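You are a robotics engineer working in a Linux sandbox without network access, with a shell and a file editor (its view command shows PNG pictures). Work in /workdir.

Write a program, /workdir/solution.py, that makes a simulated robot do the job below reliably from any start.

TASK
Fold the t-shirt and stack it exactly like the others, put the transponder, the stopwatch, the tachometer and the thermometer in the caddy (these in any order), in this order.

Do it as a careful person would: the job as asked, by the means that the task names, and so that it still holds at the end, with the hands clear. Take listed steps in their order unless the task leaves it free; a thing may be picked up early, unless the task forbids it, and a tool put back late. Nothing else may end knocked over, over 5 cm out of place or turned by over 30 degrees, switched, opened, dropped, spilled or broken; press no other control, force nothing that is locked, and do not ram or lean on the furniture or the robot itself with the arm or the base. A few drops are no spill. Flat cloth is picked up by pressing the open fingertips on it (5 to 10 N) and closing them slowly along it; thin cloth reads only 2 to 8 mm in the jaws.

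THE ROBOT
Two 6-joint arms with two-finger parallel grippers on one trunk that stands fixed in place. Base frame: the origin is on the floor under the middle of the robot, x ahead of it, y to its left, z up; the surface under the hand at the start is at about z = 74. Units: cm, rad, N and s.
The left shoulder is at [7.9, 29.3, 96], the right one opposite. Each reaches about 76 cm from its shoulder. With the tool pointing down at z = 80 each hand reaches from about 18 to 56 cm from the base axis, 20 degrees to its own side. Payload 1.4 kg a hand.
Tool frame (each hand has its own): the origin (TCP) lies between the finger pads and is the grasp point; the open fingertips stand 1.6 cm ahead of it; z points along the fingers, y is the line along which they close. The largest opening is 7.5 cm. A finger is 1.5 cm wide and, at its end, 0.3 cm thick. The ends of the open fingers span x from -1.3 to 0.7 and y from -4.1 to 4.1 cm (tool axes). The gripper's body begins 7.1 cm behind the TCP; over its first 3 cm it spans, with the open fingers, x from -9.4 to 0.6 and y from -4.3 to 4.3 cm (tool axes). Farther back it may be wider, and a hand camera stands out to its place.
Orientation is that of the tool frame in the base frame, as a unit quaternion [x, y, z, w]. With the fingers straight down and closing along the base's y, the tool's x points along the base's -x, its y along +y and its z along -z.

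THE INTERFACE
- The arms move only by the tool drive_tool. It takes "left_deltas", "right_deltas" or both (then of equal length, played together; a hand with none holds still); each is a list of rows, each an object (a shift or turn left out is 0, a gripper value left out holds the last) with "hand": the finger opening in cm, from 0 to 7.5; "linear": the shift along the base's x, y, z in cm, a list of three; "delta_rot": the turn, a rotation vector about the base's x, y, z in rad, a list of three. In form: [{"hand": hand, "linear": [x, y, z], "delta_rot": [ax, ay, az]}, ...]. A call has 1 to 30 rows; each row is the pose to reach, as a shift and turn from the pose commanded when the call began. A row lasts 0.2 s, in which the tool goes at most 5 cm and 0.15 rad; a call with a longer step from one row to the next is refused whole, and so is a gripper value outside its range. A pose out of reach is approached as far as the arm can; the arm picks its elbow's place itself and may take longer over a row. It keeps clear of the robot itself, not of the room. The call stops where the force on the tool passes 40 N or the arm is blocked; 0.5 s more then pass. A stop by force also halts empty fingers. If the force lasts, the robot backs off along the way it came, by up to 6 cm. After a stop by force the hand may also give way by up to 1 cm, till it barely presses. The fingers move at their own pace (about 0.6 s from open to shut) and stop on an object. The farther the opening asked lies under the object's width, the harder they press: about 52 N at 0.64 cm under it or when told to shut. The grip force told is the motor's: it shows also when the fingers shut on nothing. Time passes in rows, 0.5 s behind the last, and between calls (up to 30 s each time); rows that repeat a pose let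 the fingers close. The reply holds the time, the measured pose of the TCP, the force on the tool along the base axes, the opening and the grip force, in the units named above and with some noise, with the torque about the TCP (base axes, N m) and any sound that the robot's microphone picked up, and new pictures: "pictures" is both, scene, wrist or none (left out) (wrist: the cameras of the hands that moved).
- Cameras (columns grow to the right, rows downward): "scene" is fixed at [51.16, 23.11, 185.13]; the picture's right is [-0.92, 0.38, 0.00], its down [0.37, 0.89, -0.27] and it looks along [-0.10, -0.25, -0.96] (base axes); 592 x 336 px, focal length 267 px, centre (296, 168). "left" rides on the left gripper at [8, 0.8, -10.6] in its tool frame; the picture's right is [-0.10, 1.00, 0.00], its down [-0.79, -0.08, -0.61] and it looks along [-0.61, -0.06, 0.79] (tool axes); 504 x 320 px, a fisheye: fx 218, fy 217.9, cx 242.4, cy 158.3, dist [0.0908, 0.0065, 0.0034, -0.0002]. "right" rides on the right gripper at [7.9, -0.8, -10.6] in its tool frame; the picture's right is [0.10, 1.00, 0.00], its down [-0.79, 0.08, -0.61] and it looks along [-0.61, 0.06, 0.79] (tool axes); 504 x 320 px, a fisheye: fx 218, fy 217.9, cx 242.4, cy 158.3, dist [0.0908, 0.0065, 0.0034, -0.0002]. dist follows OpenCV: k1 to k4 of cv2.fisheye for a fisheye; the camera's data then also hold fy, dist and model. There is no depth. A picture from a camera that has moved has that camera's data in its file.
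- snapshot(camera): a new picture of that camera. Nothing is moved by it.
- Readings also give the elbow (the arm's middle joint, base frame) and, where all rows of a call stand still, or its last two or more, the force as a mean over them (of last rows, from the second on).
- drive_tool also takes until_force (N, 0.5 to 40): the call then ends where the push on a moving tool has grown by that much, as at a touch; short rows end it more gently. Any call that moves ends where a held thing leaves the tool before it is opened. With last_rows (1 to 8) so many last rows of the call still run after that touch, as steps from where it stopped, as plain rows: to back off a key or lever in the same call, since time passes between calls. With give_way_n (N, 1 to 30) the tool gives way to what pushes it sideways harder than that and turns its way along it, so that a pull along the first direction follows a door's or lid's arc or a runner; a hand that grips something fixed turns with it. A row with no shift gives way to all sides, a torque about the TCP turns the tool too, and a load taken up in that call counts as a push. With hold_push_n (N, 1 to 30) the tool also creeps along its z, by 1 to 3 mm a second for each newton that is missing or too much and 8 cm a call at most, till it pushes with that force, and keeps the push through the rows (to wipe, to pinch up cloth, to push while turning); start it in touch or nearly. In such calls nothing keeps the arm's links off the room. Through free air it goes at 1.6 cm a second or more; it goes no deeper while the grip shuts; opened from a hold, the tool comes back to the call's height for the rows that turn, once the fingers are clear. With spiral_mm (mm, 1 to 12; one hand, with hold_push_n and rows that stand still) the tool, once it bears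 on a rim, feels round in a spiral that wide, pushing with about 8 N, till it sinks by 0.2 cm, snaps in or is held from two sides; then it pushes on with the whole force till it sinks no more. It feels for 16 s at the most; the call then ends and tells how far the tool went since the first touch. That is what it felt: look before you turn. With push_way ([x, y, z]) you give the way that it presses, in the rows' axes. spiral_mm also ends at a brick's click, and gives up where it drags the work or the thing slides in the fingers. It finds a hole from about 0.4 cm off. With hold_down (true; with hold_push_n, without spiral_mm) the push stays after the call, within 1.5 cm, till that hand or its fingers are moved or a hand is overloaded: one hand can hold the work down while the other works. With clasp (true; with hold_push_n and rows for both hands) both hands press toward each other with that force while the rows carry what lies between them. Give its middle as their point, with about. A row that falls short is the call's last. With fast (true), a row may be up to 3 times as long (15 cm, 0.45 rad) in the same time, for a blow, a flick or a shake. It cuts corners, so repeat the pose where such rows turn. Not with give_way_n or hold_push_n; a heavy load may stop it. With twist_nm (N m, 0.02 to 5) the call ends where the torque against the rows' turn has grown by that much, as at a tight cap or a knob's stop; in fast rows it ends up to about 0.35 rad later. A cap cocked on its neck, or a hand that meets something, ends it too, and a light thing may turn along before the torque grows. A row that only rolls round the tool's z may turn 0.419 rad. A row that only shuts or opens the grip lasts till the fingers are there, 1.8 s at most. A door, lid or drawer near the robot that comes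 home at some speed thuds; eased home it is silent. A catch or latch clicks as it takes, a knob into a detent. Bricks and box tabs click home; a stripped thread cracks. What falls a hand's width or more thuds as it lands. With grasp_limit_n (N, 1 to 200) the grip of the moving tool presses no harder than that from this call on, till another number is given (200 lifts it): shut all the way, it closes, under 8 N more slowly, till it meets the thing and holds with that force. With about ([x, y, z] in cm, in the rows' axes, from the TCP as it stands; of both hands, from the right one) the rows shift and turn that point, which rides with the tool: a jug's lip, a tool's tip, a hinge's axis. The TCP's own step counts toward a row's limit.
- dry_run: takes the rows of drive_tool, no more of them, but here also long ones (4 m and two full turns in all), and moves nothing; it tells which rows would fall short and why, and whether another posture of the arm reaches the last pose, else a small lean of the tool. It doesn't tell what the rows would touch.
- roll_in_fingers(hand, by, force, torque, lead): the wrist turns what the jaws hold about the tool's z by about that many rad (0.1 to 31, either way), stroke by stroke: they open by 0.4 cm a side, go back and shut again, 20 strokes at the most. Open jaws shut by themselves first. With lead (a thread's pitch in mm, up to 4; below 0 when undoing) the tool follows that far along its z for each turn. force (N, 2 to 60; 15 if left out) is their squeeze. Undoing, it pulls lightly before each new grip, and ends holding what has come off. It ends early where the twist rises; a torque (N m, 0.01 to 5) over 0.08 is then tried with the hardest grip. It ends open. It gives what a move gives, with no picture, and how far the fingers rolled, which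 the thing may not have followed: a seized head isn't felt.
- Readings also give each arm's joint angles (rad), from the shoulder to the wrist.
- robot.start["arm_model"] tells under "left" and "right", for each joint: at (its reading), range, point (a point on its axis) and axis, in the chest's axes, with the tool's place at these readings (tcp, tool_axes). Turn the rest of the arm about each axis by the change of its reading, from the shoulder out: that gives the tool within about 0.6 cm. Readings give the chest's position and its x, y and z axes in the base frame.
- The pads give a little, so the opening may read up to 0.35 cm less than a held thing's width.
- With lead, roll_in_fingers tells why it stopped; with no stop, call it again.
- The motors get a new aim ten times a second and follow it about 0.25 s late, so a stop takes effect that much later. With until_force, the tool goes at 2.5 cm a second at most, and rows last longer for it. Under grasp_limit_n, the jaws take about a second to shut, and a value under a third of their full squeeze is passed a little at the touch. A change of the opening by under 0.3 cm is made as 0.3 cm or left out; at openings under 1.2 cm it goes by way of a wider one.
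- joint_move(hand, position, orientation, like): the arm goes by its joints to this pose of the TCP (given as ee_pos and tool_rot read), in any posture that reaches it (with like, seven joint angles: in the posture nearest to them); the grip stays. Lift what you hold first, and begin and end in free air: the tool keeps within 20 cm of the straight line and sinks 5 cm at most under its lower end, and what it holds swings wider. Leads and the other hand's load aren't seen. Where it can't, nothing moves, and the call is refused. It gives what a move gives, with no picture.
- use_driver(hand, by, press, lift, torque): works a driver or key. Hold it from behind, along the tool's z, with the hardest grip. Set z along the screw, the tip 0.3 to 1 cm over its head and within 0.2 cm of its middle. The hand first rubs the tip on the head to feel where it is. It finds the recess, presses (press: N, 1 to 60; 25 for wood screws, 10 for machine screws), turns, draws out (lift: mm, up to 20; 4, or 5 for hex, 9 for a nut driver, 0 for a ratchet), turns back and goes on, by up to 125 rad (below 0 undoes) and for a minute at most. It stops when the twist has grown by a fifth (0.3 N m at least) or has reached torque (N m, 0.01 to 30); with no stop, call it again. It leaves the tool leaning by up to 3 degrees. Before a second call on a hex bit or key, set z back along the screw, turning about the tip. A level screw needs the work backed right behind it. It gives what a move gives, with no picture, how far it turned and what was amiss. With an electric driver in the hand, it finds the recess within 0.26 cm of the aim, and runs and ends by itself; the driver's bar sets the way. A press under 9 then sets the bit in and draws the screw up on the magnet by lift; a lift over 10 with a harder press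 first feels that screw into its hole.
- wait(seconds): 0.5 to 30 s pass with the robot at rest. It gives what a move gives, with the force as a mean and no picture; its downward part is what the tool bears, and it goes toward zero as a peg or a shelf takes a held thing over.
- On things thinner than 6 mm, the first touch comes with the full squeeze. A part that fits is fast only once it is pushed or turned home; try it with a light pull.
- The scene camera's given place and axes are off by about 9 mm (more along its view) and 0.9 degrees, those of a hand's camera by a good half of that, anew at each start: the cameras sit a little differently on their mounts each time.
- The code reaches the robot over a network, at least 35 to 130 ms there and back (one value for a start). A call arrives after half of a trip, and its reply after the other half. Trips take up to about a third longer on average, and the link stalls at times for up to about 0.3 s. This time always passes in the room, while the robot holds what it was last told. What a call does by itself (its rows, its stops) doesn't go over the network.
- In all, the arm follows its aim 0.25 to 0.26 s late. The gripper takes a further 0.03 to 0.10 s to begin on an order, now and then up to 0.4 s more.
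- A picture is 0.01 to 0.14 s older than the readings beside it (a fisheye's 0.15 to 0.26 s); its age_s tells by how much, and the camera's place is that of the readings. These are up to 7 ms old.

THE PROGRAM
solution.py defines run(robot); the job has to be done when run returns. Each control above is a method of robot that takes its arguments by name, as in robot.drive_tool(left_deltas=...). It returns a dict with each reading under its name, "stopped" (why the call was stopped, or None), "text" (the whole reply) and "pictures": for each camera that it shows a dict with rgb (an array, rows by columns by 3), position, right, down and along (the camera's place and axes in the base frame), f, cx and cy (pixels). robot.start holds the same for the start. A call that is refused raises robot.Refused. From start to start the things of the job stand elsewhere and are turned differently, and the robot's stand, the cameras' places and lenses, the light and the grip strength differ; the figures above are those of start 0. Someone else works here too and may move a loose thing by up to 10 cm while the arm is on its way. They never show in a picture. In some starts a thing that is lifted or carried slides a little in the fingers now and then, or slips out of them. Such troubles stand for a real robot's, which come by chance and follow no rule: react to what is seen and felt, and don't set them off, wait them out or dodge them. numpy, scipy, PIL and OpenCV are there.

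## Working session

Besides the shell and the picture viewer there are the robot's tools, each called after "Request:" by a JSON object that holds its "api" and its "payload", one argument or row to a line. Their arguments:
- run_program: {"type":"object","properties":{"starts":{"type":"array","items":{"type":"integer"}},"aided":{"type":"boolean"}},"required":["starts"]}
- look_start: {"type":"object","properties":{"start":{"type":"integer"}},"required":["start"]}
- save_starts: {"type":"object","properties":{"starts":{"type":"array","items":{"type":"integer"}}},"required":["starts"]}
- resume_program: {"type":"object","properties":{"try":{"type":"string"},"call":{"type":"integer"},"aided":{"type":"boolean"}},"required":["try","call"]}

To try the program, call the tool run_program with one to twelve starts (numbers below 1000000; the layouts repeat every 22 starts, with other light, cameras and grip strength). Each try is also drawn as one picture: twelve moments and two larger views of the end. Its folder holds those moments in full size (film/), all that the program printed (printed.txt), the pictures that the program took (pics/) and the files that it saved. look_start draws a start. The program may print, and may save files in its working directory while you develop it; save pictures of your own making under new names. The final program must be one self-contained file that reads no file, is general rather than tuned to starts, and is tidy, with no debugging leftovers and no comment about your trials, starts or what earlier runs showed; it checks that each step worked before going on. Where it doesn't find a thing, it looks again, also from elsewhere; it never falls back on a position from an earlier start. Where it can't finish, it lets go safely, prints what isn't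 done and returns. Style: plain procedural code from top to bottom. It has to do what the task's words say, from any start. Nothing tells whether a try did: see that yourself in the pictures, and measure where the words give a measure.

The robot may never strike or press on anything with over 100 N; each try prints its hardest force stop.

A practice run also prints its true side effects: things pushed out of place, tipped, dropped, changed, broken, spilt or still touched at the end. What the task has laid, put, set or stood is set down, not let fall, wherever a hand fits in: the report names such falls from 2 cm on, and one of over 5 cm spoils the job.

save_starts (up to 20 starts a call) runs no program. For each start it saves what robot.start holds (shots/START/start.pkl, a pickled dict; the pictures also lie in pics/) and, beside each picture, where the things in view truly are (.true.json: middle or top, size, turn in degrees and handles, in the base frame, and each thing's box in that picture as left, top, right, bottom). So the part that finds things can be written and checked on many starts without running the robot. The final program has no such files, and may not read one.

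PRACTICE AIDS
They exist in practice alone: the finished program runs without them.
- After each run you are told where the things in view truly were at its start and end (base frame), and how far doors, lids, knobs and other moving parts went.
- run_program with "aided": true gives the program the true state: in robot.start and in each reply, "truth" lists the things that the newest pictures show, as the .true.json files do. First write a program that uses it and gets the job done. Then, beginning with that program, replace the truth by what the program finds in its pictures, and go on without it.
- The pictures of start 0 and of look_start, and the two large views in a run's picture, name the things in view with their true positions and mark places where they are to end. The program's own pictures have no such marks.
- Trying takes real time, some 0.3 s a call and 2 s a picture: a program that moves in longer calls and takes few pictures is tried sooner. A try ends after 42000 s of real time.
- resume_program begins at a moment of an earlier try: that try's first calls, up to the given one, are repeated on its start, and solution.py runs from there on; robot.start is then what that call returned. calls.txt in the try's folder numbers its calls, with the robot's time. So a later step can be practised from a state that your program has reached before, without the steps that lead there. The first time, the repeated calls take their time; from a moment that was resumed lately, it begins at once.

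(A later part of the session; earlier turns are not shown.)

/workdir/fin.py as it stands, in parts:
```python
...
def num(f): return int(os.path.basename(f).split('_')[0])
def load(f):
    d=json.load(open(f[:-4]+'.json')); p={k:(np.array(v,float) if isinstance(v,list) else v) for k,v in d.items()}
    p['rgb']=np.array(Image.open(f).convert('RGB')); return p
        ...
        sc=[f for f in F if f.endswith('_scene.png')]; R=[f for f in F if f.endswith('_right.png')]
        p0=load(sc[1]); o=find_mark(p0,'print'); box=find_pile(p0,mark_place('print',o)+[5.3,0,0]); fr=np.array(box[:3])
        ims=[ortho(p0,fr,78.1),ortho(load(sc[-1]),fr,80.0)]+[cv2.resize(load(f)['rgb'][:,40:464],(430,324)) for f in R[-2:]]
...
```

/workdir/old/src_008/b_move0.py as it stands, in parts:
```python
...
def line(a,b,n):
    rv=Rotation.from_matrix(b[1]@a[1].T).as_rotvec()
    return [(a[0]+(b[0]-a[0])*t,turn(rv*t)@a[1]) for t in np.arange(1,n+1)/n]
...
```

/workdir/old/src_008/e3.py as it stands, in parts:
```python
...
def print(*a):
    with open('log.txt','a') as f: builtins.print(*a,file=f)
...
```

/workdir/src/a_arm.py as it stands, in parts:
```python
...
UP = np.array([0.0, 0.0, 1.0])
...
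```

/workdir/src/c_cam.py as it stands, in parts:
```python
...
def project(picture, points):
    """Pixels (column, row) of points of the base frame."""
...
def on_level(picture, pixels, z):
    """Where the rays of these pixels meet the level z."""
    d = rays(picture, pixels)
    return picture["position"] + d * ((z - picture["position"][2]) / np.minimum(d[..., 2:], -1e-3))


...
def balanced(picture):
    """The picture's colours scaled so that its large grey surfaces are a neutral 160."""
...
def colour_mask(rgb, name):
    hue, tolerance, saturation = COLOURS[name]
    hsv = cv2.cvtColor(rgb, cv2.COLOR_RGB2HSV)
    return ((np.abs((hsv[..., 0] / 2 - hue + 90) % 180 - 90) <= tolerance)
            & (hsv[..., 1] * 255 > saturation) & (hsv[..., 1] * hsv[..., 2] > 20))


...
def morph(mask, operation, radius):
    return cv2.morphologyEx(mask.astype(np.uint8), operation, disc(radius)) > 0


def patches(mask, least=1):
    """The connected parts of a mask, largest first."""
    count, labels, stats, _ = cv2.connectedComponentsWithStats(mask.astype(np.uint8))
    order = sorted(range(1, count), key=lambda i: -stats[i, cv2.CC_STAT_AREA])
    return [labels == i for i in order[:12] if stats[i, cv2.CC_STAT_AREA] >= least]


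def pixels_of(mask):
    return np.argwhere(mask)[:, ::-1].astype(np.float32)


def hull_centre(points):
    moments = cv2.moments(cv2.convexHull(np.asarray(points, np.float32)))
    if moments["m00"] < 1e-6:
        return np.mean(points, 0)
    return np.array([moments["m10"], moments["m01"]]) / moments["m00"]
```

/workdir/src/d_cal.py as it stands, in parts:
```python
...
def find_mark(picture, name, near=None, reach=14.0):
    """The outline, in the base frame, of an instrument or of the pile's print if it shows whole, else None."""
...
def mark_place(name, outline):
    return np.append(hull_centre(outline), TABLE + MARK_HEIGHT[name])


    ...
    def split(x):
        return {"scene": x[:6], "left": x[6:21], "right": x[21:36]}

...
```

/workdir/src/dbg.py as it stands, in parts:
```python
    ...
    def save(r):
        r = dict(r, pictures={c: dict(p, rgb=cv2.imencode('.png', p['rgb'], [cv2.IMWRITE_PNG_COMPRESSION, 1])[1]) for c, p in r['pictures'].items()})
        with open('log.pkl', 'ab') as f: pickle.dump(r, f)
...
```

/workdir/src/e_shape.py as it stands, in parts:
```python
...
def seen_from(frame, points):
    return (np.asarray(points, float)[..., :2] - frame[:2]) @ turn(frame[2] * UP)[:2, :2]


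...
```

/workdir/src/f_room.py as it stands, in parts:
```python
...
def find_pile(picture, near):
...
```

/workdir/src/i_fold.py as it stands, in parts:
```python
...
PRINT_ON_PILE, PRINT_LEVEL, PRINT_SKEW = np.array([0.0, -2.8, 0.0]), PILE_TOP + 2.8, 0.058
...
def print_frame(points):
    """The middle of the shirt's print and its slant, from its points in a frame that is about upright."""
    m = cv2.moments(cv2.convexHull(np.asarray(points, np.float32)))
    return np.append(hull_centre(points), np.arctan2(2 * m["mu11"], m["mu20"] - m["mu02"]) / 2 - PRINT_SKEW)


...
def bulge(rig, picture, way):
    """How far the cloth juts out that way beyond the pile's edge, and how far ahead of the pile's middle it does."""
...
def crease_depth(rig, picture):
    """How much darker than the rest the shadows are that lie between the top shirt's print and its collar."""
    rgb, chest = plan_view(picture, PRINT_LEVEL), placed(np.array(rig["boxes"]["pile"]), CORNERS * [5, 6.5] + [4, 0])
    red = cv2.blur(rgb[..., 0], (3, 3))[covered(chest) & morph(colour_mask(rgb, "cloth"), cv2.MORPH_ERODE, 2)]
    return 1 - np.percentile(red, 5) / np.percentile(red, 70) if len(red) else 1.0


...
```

View /workdir/v/fin_028_92.png

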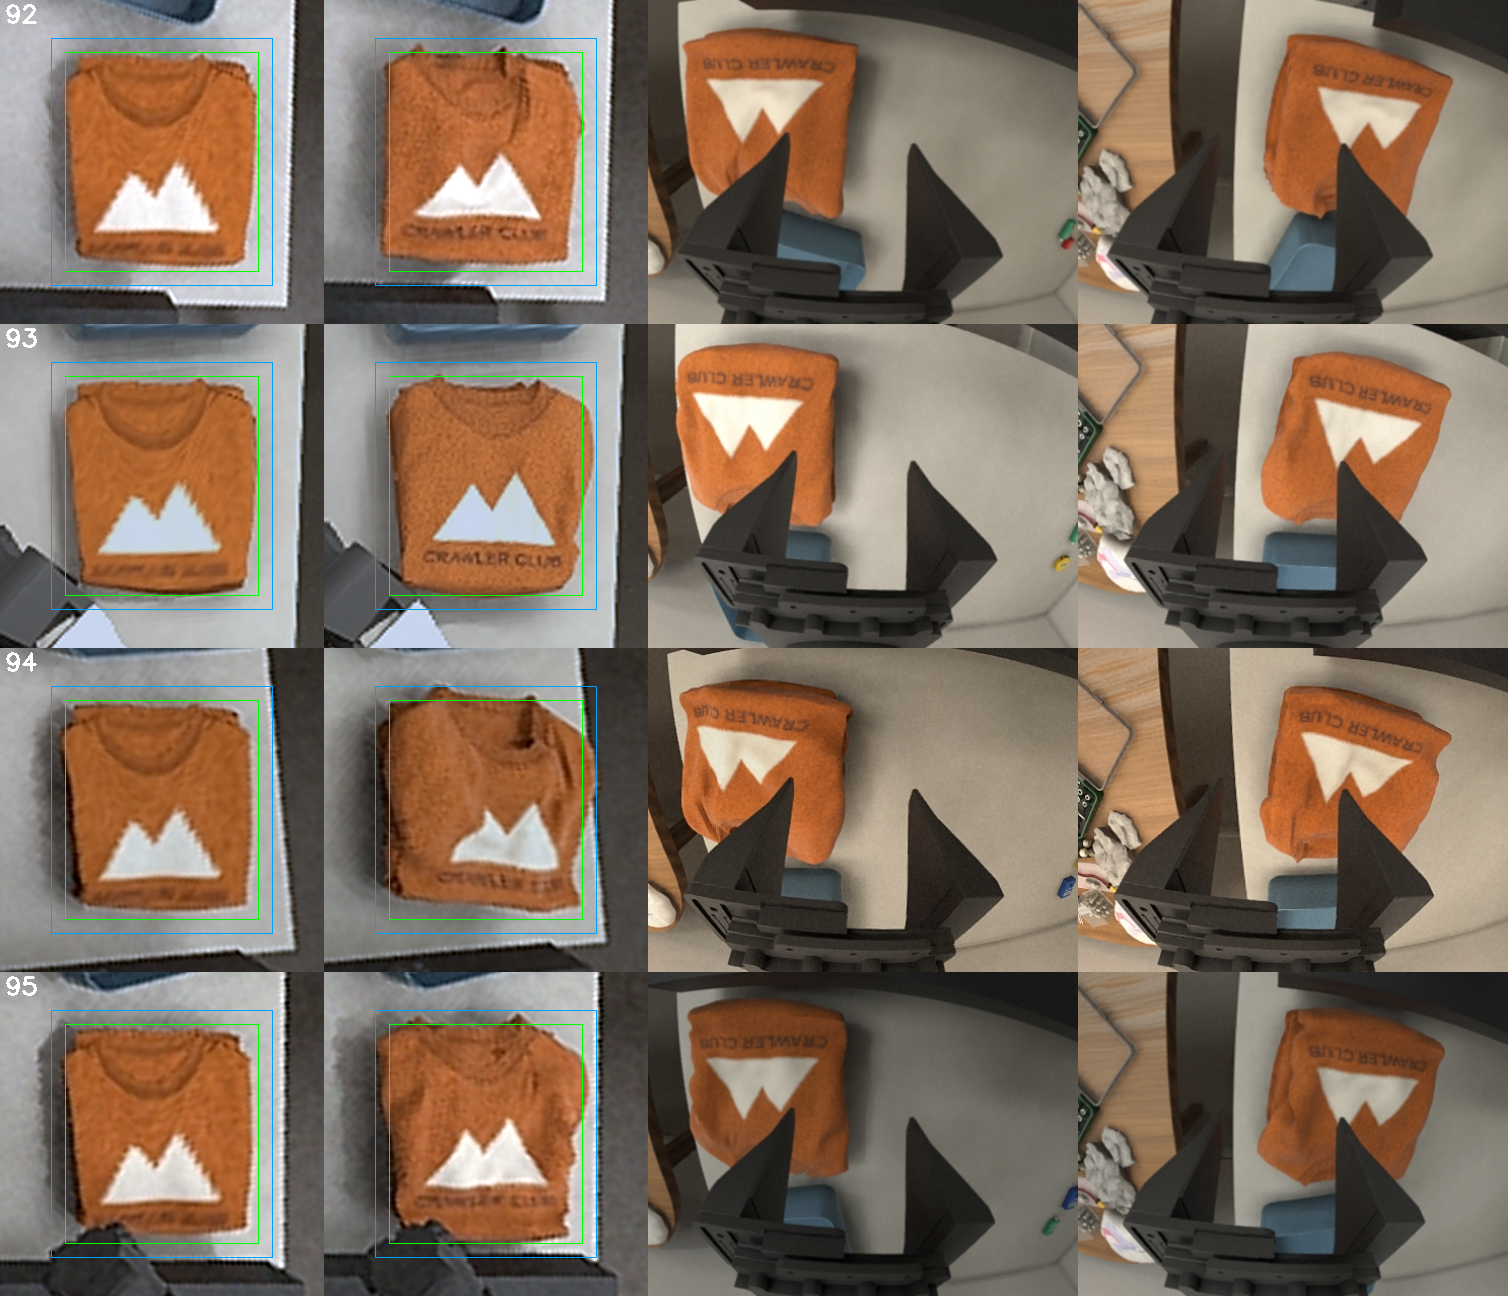

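View /workdir/v/fin_028_96.png

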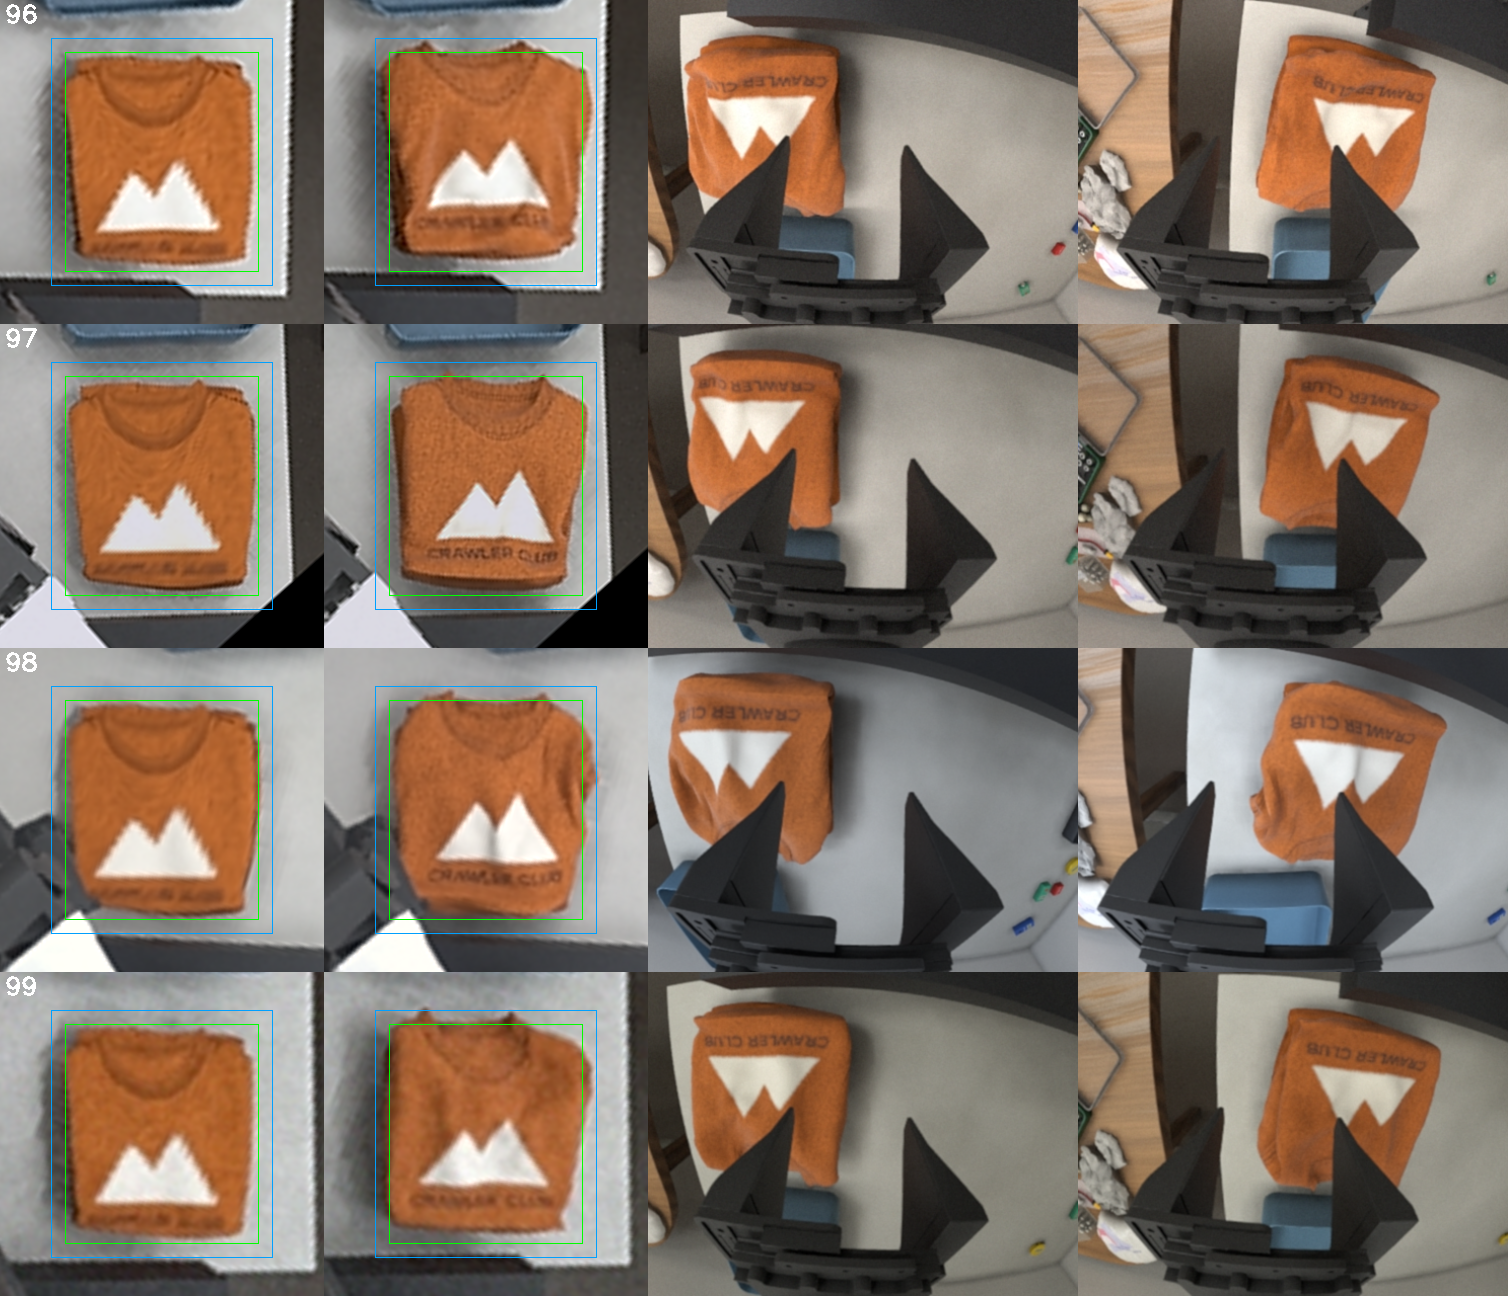

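```bash
cd /workdir && export OMP_NUM_THREADS=1 && python - <<'E'
s=open('fin.py').read()
s=s.replace("o=find_mark(p0,'print'); box=find_pile(p0,mark_place('print',o)+[5.3,0,0]); fr=np.array(box[:3])","o=find_mark(p0,'print'); o=find_mark(load(sc[0]),'print') if o is None else o; near=mark_place('print',o)+[5.3,0,0] if o is not None else np.array([30,-42.,78]); box=find_pile(p0,near) or find_pile(load(sc[0]),near); fr=np.array(box[:3])")
open('fin.py','w').write(s)
E
python fin.py 028 100 101 102 103
```

```text
Traceback (most recent call last):
  File "/workdir/fin.py", line 22, in <module>
    p0=load(sc[1]); o=find_mark(p0,'print'); o=find_mark(load(sc[0]),'print') if o is None else o; near=mark_place('print',o)+[5.3,0,0] if o is not None else np.array([30,-42.,78]); box=find_pile(p0,near) or find_pile(load(sc[0]),near); fr=np.array(box[:3])
                                                                                                                                                                                                                                                         ~~~^^^^
TypeError: 'NoneType' object is not subscriptable
```

```bash
cd /workdir && export OMP_NUM_THREADS=1 && python - <<'E'
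s=open('fin.py').read()
s=s.replace("box=find_pile(p0,near) or find_pile(load(sc[0]),near); fr","box=find_pile(p0,near) or find_pile(load(sc[0]),near) or print(s,'pile hidden') or (30.0,-43.2,0.02); fr")
open('fin.py','w').write(s)
E
python fin.py 028 100 101 102 103
```

```text
102 pile hidden
```

View /workdir/v/fin_028_100.png

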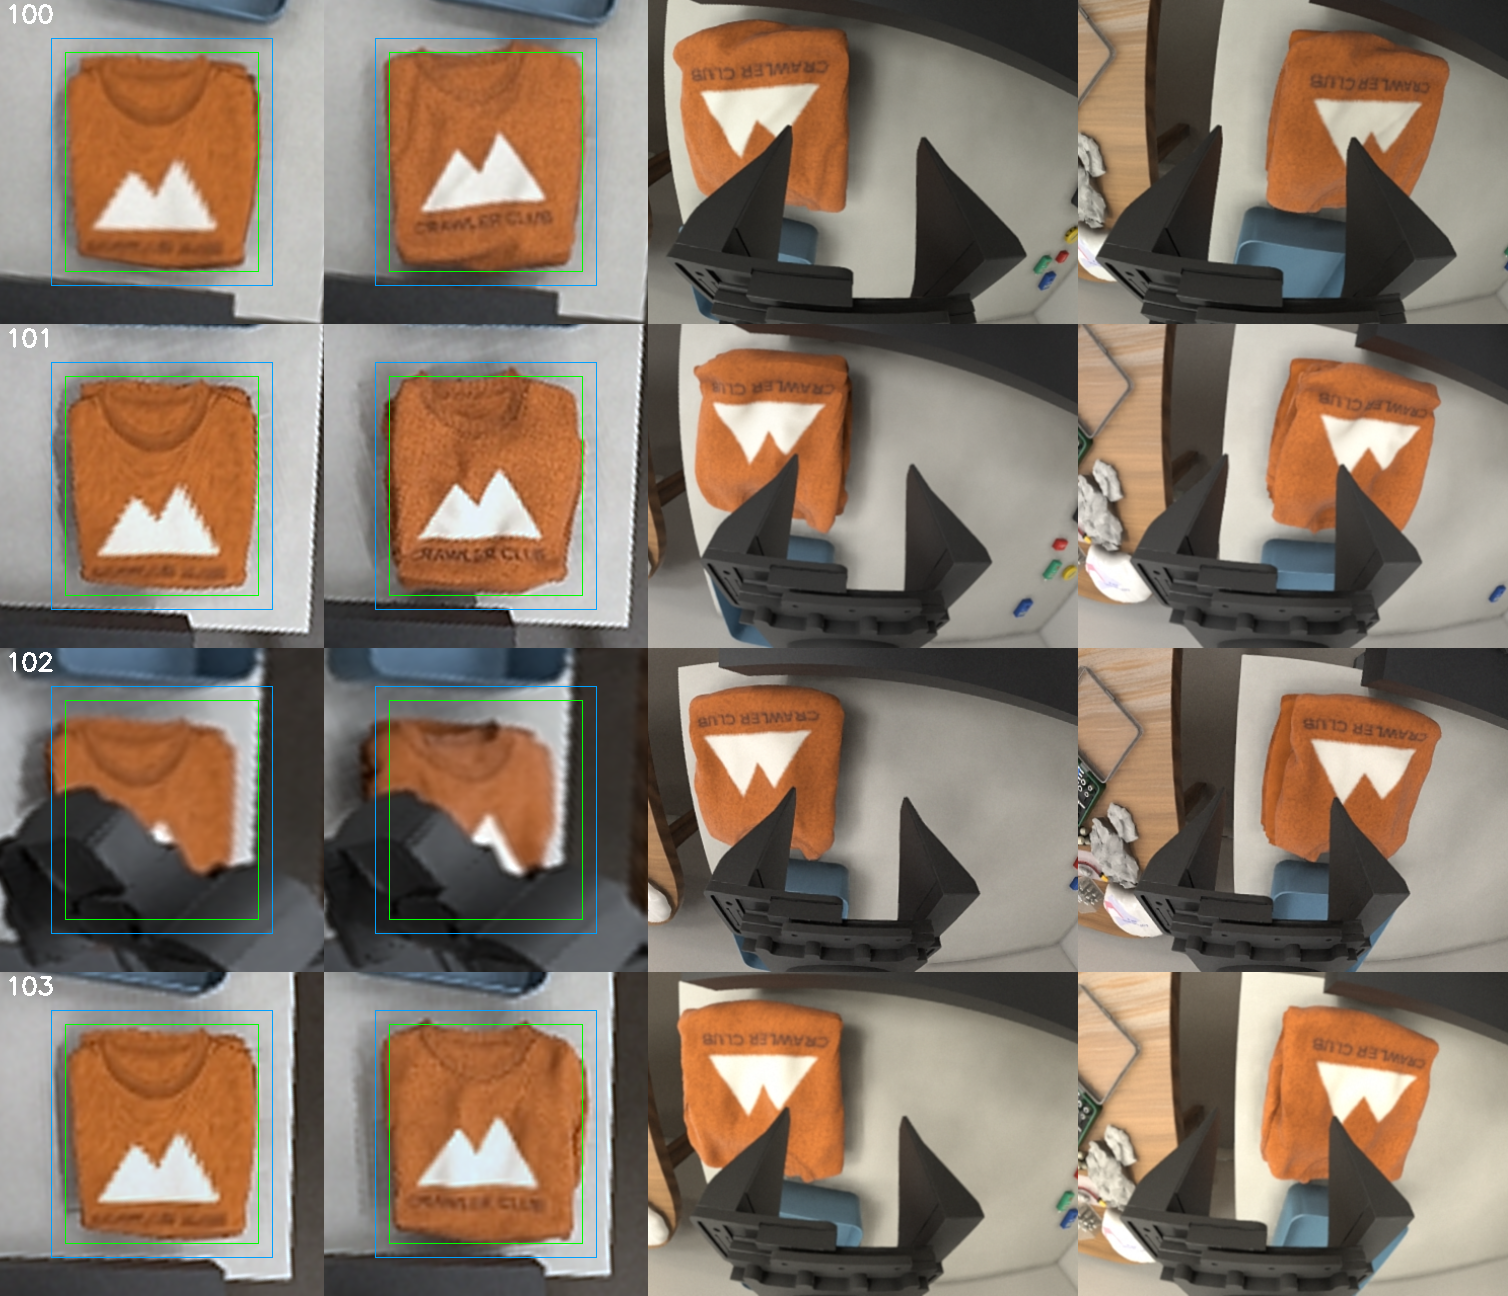

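```bash
cd /workdir && for s in 92 93 94 95 96 97 98 99 100 101 102 103; do d=runs/028_start$s; a=$(stat -c %Y $d/solution.py); b=$(stat -c %Y $d/film.png); f=$(ls -tr $d/pics | head -1); echo "$s real: $(( b - $(stat -c %Y $d/pics/$f) )) s; $(date -d @$b +%H:%M); kinds: $(awk '{print $4}' $d/calls.txt | sort | uniq -c | tr '\n' ' ')"; done; grep -v "s drive_tool$\|s dry_run$\|s snapshot$\|s wait$" runs/028_start*/calls.txt | head -40
```

```text
92 real: 0 s; 00:00; kinds:     261 drive_tool     261 dry_run      68 snapshot      30 wait 
93 real: 0 s; 00:00; kinds:     123 drive_tool     123 dry_run      39 snapshot      22 wait 
94 real: 0 s; 00:00; kinds:     214 drive_tool     214 dry_run      58 snapshot      42 wait 
95 real: 0 s; 00:00; kinds:     123 drive_tool     123 dry_run      40 snapshot      26 wait 
96 real: 0 s; 00:00; kinds:     295 drive_tool     295 dry_run      77 snapshot      37 wait 
97 real: 0 s; 00:00; kinds:     215 drive_tool     215 dry_run      65 snapshot      31 wait 
98 real: 0 s; 00:00; kinds:     167 drive_tool     168 dry_run      52 snapshot      35 wait 
99 real: 0 s; 00:00; kinds:     212 drive_tool     212 dry_run      58 snapshot      28 wait 
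100 real: 0 s; 00:00; kinds:     467 drive_tool     468 dry_run     124 snapshot      58 wait 
101 real: 0 s; 00:00; kinds:     140 drive_tool     140 dry_run      54 snapshot      37 wait 
102 real: 0 s; 00:00; kinds:     509 drive_tool     509 dry_run     152 snapshot      63 wait 
103 real: 0 s; 00:00; kinds:     171 drive_tool     171 dry_run      53 snapshot      30 wait 
```

View /workdir/runs/028_start100/film.png

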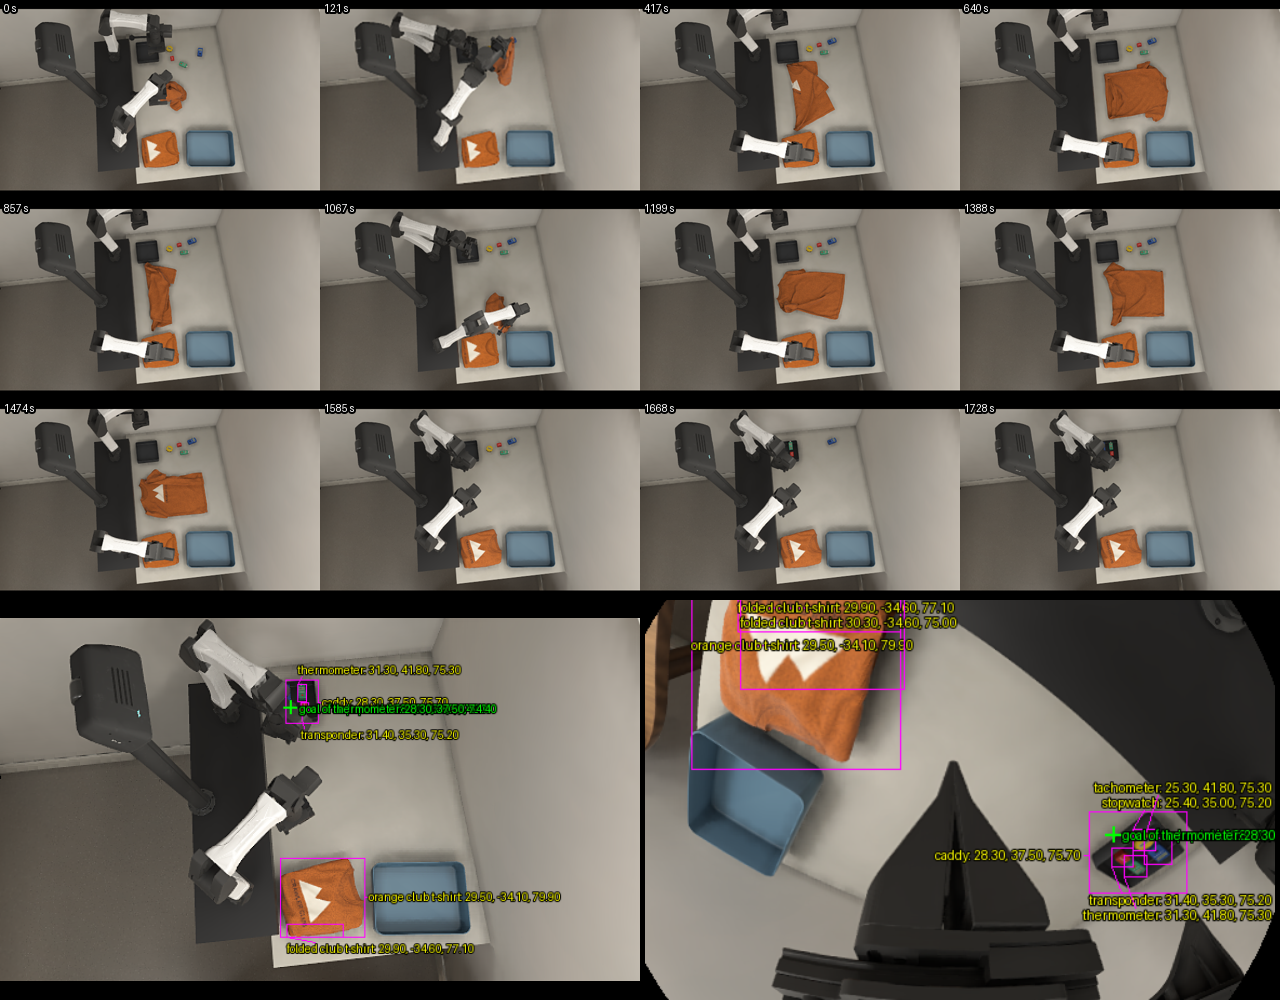

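View /workdir/runs/028_start102/film.png

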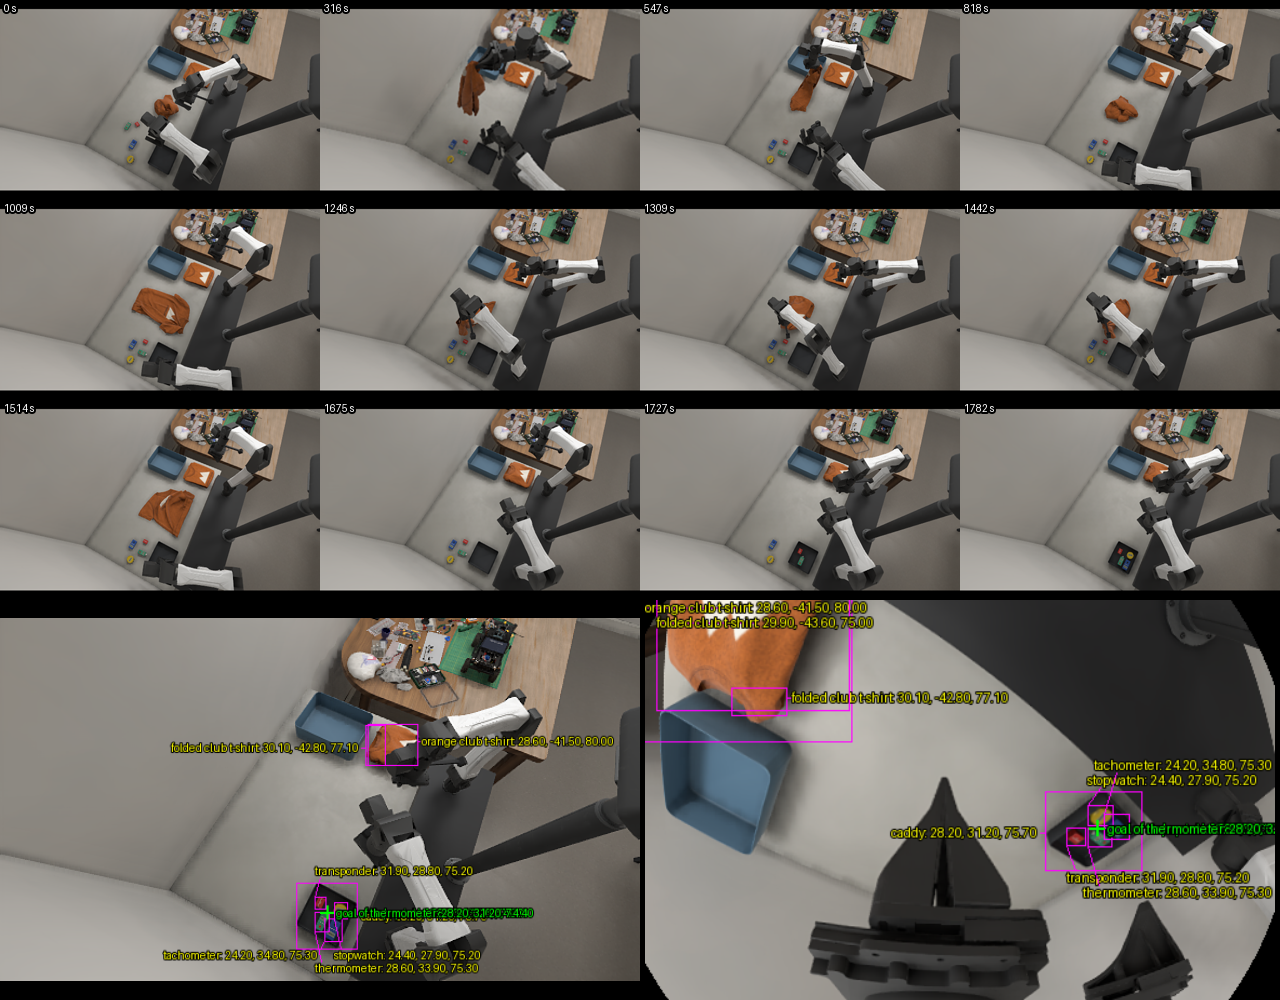

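```bash
cd /workdir && export OMP_NUM_THREADS=1 && cat > fin2.py <<'E'
# rectified hand views of both side edges with a cm scale
import sys
from fin import *
def view(p,z=79.5,S=13):
    # frame from the print: its base line gives the direction
    rgb=balanced(p); m=colour_mask(rgb,'cloth'); m=patches(morph(m,cv2.MORPH_OPEN,1))[0]
    P=on_level(p,pixels_of(m),z)[:,:2]; c=hull_centre(P)
    g=np.stack(np.meshgrid(np.arange(14,-14,-1/S),np.arange(16,-16,-1/S),indexing='ij'),-1)+c
    px=project(p,np.dstack([g,np.full(g.shape[:2],z)])).astype(np.float32)
    im=np.clip(cv2.remap(rgb,px[...,0],px[...,1],cv2.INTER_CUBIC)*1.15,0,255).astype(np.uint8)
    for k in range(0,33): cv2.line(im,(k*S,0),(k*S,8 if k%5 else 16),(0,255,255),1); cv2.line(im,(k*S,im.shape[0]//2+40),(k*S,im.shape[0]//2+44),(0,255,255),1)
    return im
run=sys.argv[1]; ims=[]
for s in sys.argv[3:]:
    R=sorted(glob.glob(f'/workdir/runs/{run}_start{s}/pics/*_right.png'),key=num)
    im=view(load(R[int(sys.argv[2])])); cv2.putText(im,s,(5,42),0,0.8,(255,255,255),2); ims.append(im)
Image.fromarray(np.vstack([np.hstack(ims[i:i+4]) for i in range(0,len(ims),4)])).save(f'/workdir/v/edge{sys.argv[2]}.png')
E
python fin2.py 028 -1 92 93 94 95 96 97 98 99 100 101 102 103; python fin2.py 028 -2 92 93 94 95 96 97 98 99 100 101 102 103
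```

```text
(no output)
```

View /workdir/v/edge-1.png

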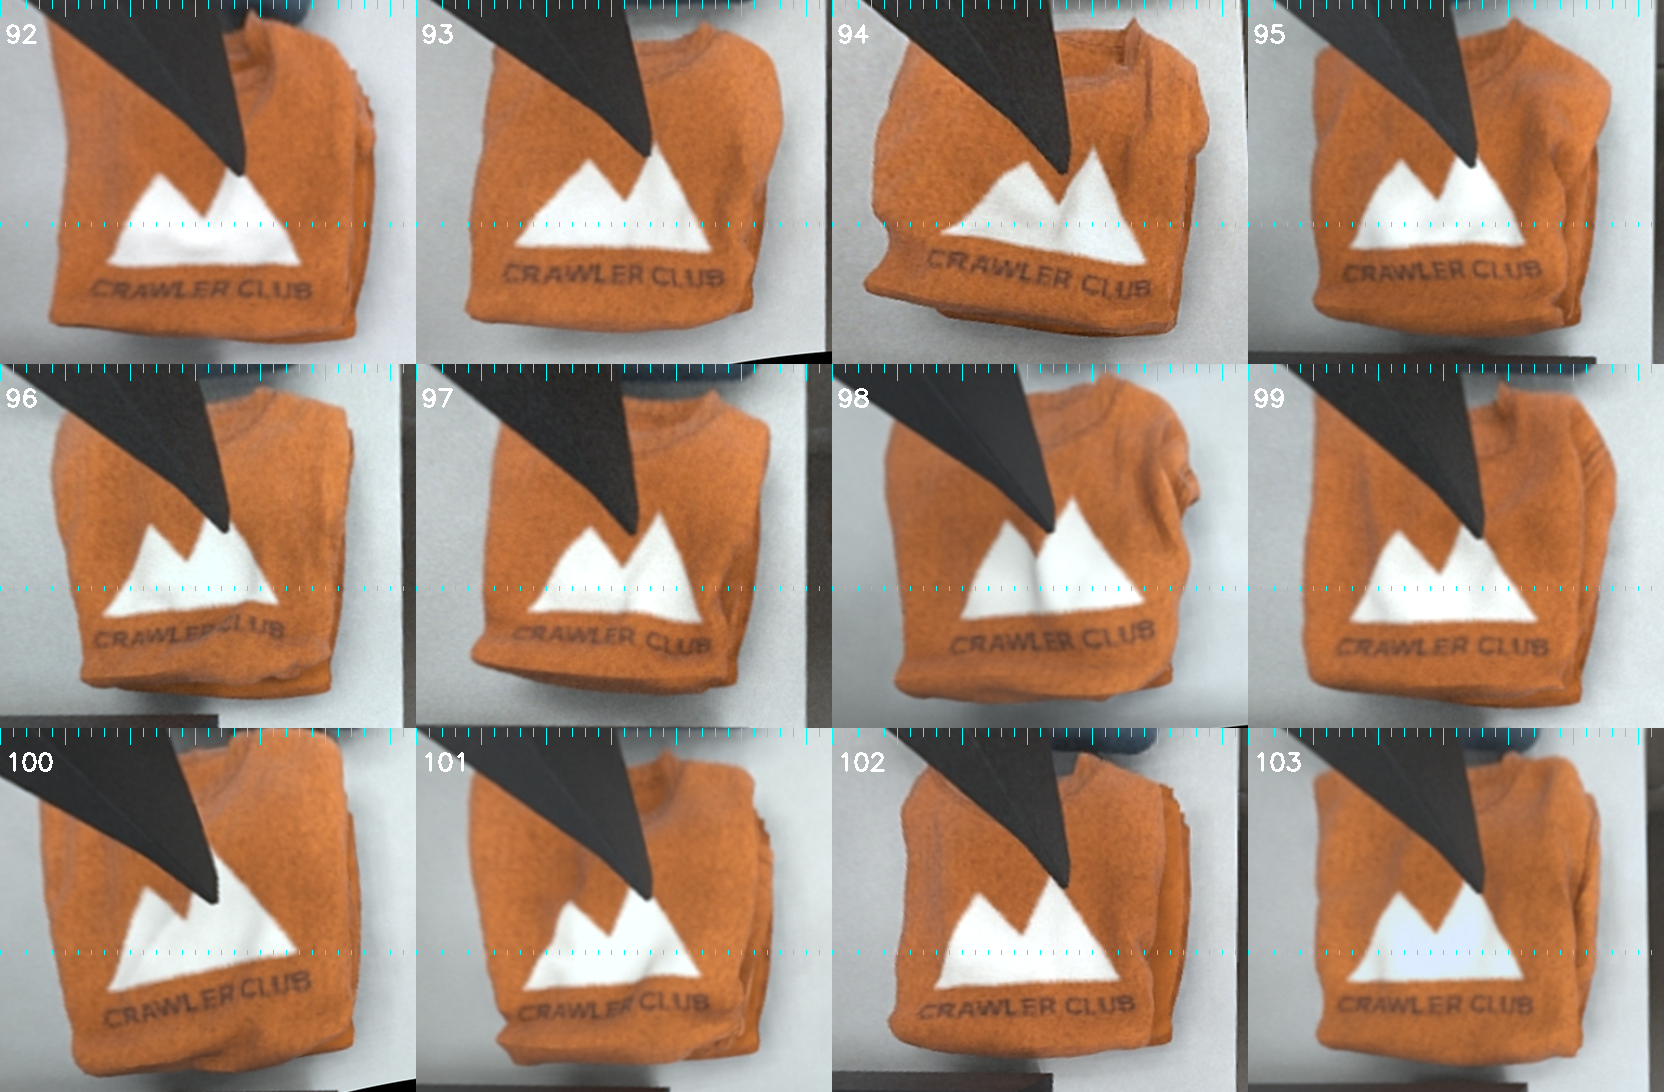

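View /workdir/v/edge-2.png

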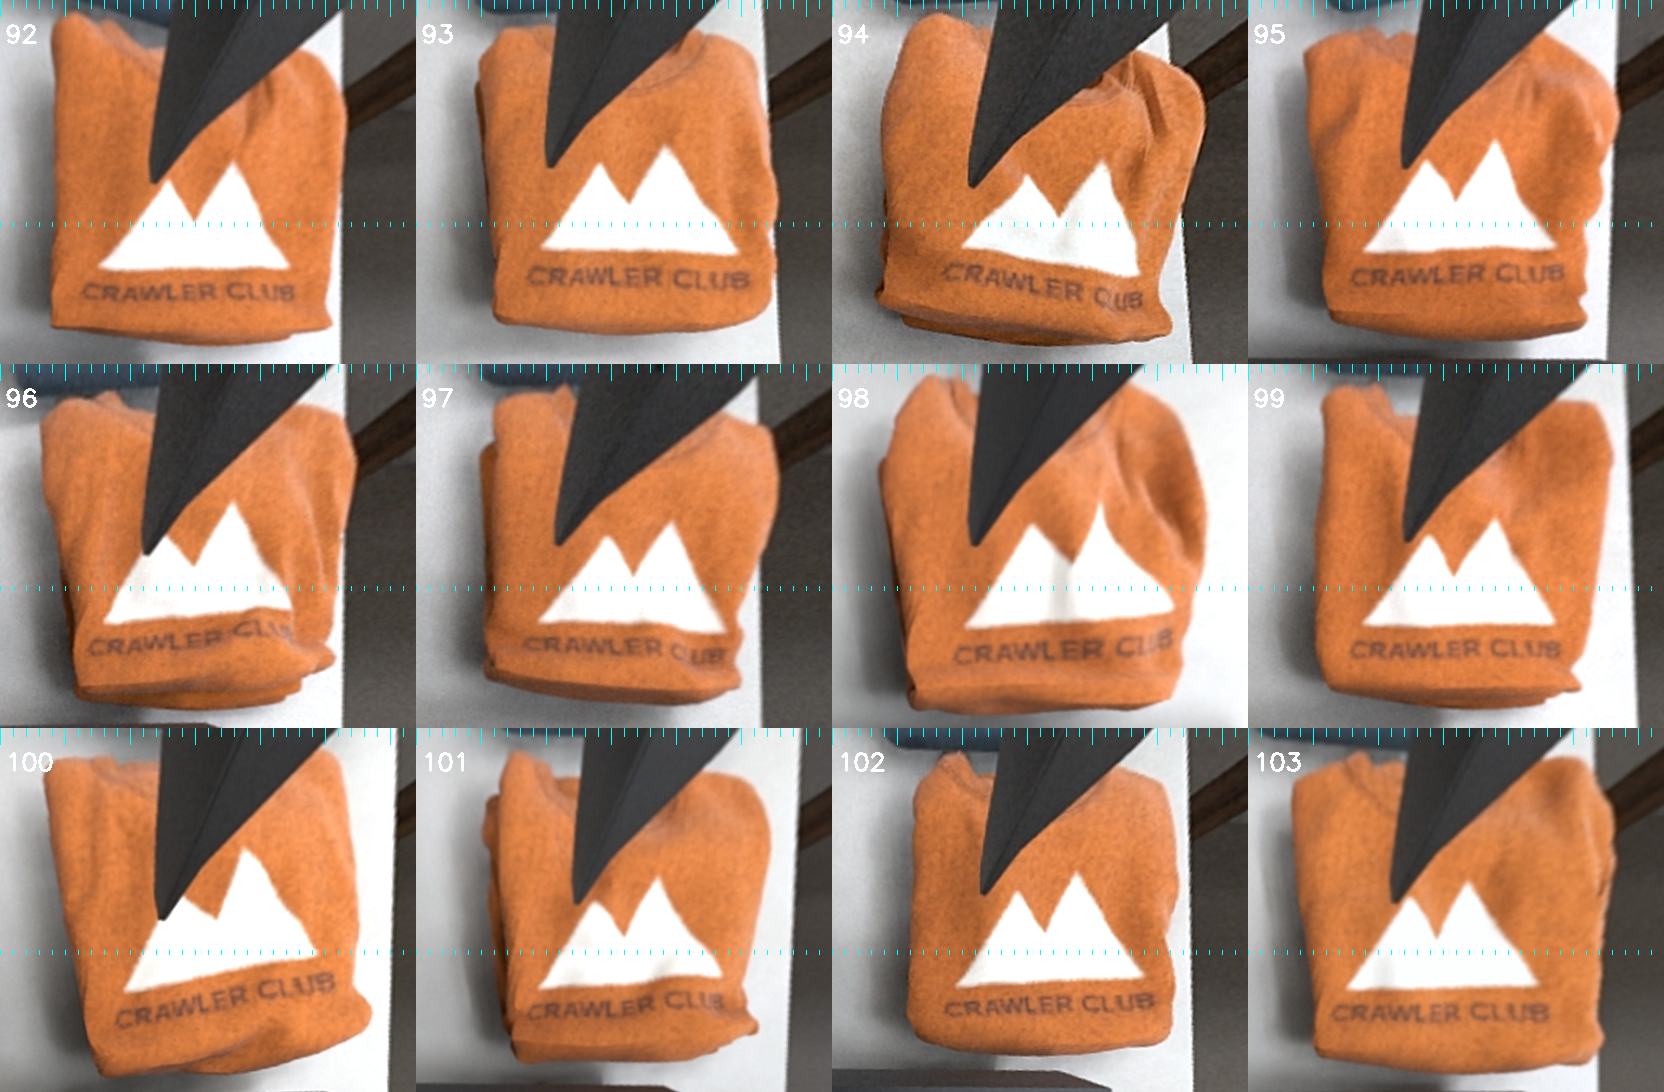

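```bash
cd /workdir && export OMP_NUM_THREADS=1 && ls -ld --time-style=full-iso runs/028_start92 runs/028_start102 runs/028_start102/pics && cat > fin3.py <<'E'
# every stacking of final-build runs: crease and print measures from the scene picture, and the order of pictures
import sys
from fin import *
run=sys.argv[1]
for s in sys.argv[2:]:
    F=sorted(glob.glob(f'/workdir/runs/{run}_start{s}/pics/*.png'),key=num); k=''.join(os.path.basename(f).split('_')[1][0] for f in F)
    sc=[f for f in F if f.endswith('_scene.png')]; p0=load(sc[1]); o=find_mark(p0,'print'); o=find_mark(load(sc[0]),'print') if o is None else o
    print(s,k)
    if o is None: continue
    box=find_pile(p0,mark_place('print',o)+[5.3,0,0]); rig={'boxes':{'pile':box}}; pile=np.array(box)
    for m in re.finditer('rrs',k[12:]):
        f=F[12+m.end()-1]; p=load(f); o=find_mark(p,'print',pile); off=None
        if o is not None:
            px=project(p,np.insert(o,2,78,axis=1)); off=(print_frame(seen_from(pile[:3]-np.pi/2*UP,on_level(p,px,PRINT_LEVEL)))-PRINT_ON_PILE).round(2)
        print('   ',num(f),'crease %.2f'%crease_depth(rig,p),'far %.1f'%bulge(rig,p,[1,0])[0],off)
E
python fin3.py 028 92 93 94 95 96 97 98 99 100 101 102 103
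```

```text
drwxr-xr-x 4 agent agent  4096 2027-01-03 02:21:26.829717760 +0000 runs/028_start102
drwxr-xr-x 2 agent agent 12288 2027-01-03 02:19:31.876081274 +0000 runs/028_start102/pics
drwxr-xr-x 4 agent agent  4096 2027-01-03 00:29:38.313434806 +0000 runs/028_start92
92 slrslrlrlrlrslslsslsrssssssssrslsssssssssssrslssrslssssssssrrsslslslsls
    567 crease 0.19 far 0.1 [-0.79 -0.48  0.02]
93 slrslrlrlrlrslslslsslsrsssssrrsslslslslsls
    225 crease 0.14 far -0.2 [ 0.87 -0.57 -0.03]
94 slrslrlrlrlrslslssrslssssssssrrrrsslslslslslslslslslslslslsls
    261 crease 0.23 far 1.2 [ 2.   -0.3  -0.09]
95 slrslrlrlrlrslslssrslsslsrsssssrrsslslslsls
    248 crease 0.15 far 0.4 [-0.15  0.04  0.06]
96 slrslrlrlrlrslsslslslslsrssssssrslssssslsrsssssslsrssssslsrsssssssrrsslslslslsls
    626 crease 0.11 far 0.8 [-0.16  0.89  0.04]
97 slrslrlrlrlrslslsslsrssssssrslsssslsrssrslsssssssrrsslsllsllsllsllsl
    428 crease 0.12 far 0.1 [ 1.15 -0.25  0.05]
98 slrslrlrlrlrslslssrslsssssslsrsssssrrrrrrrrsslslslslsls
    346 crease 0.12 far 0.5 [ 1.48  0.04 -0.04]
99 slrslrlrlrlrslslsslsrsssssrslsssssssslsrsssssrrsslslslslslsls
    408 crease 0.18 far 0.9 [-0.34 -0.    0.  ]
100 slrslrlrlrlrsllsllsllsslsrssssssssslsrsssssrslssslsrssssssrrrrslsslsrsssssssrrrrslsslsrsssssssslsrssssssssrrrrsslsllsllsllsllsl
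    536 crease 0.23 far 0.9 [ 0.65 -0.8   0.14]
    707 crease 0.21 far 1.3 [ 1.32 -0.57  0.18]
    1020 crease 0.11 far 0.8 [-0.29  0.98  0.14]
101 slrslrlrlrlrsssslsslsrsssssrrrrsslslslsllsllslllsllslssss
    210 crease 0.20 far 0.3 [-0.61  0.05  0.04]
102 slrslrlrlrlrslslslsslsrssrslsrssrsslsrssrslsssrslsssrslsrssslsrsslsrssrslsrsslsrssslsrssrslsssssssssrrrrrrrrsslsrsslsrssrssrslsssssrslssssssssrrssslslslsls
103 slrslrlrlrlrslsllsslsrssssssssrslsssssrrrrsslsllsllsllsl
    353 crease 0.12 far 0.1 [-0.85 -0.01  0.05]
```

```bash
cd /workdir && export OMP_NUM_THREADS=1 && cat > fin4.py <<'E'
# all scene pictures of a run, rectified: fin4.py run start first last
import sys
from fin import *
run,s=sys.argv[1:3]; a,b=map(int,sys.argv[3:5])
F=[f for f in sorted(glob.glob(f'/workdir/runs/{run}_start{s}/pics/*.png'),key=num) if a<=num(f)<=b]
ims=[]
for f in F:
    p=load(f)
    if f.endswith('_scene.png'):
        g=np.stack(np.meshgrid(np.arange(80,10,-0.6),np.arange(45,-55,-0.6),indexing='ij'),-1)
        px=project(p,np.dstack([g,np.full(g.shape[:2],74.5)])).astype(np.float32)
        im=np.clip(cv2.remap(balanced(p),px[...,0],px[...,1],cv2.INTER_LINEAR),0,255).astype(np.uint8)
    else: im=cv2.resize(p['rgb'],(167,117),interpolation=cv2.INTER_AREA)
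    im=np.ascontiguousarray(im[:117,:167]); cv2.putText(im,str(num(f)),(2,12),0,0.42,(255,255,0),1); ims.append(im)
ims+=[ims[0]*0]*(-len(ims)%10)
Image.fromarray(np.vstack([np.hstack(ims[i:i+10]) for i in range(0,len(ims),10)])).save(f'/workdir/v/seq_{s}.png'); print(len(F))
E
python fin4.py 028 102 60 1250
```

```text
138
```

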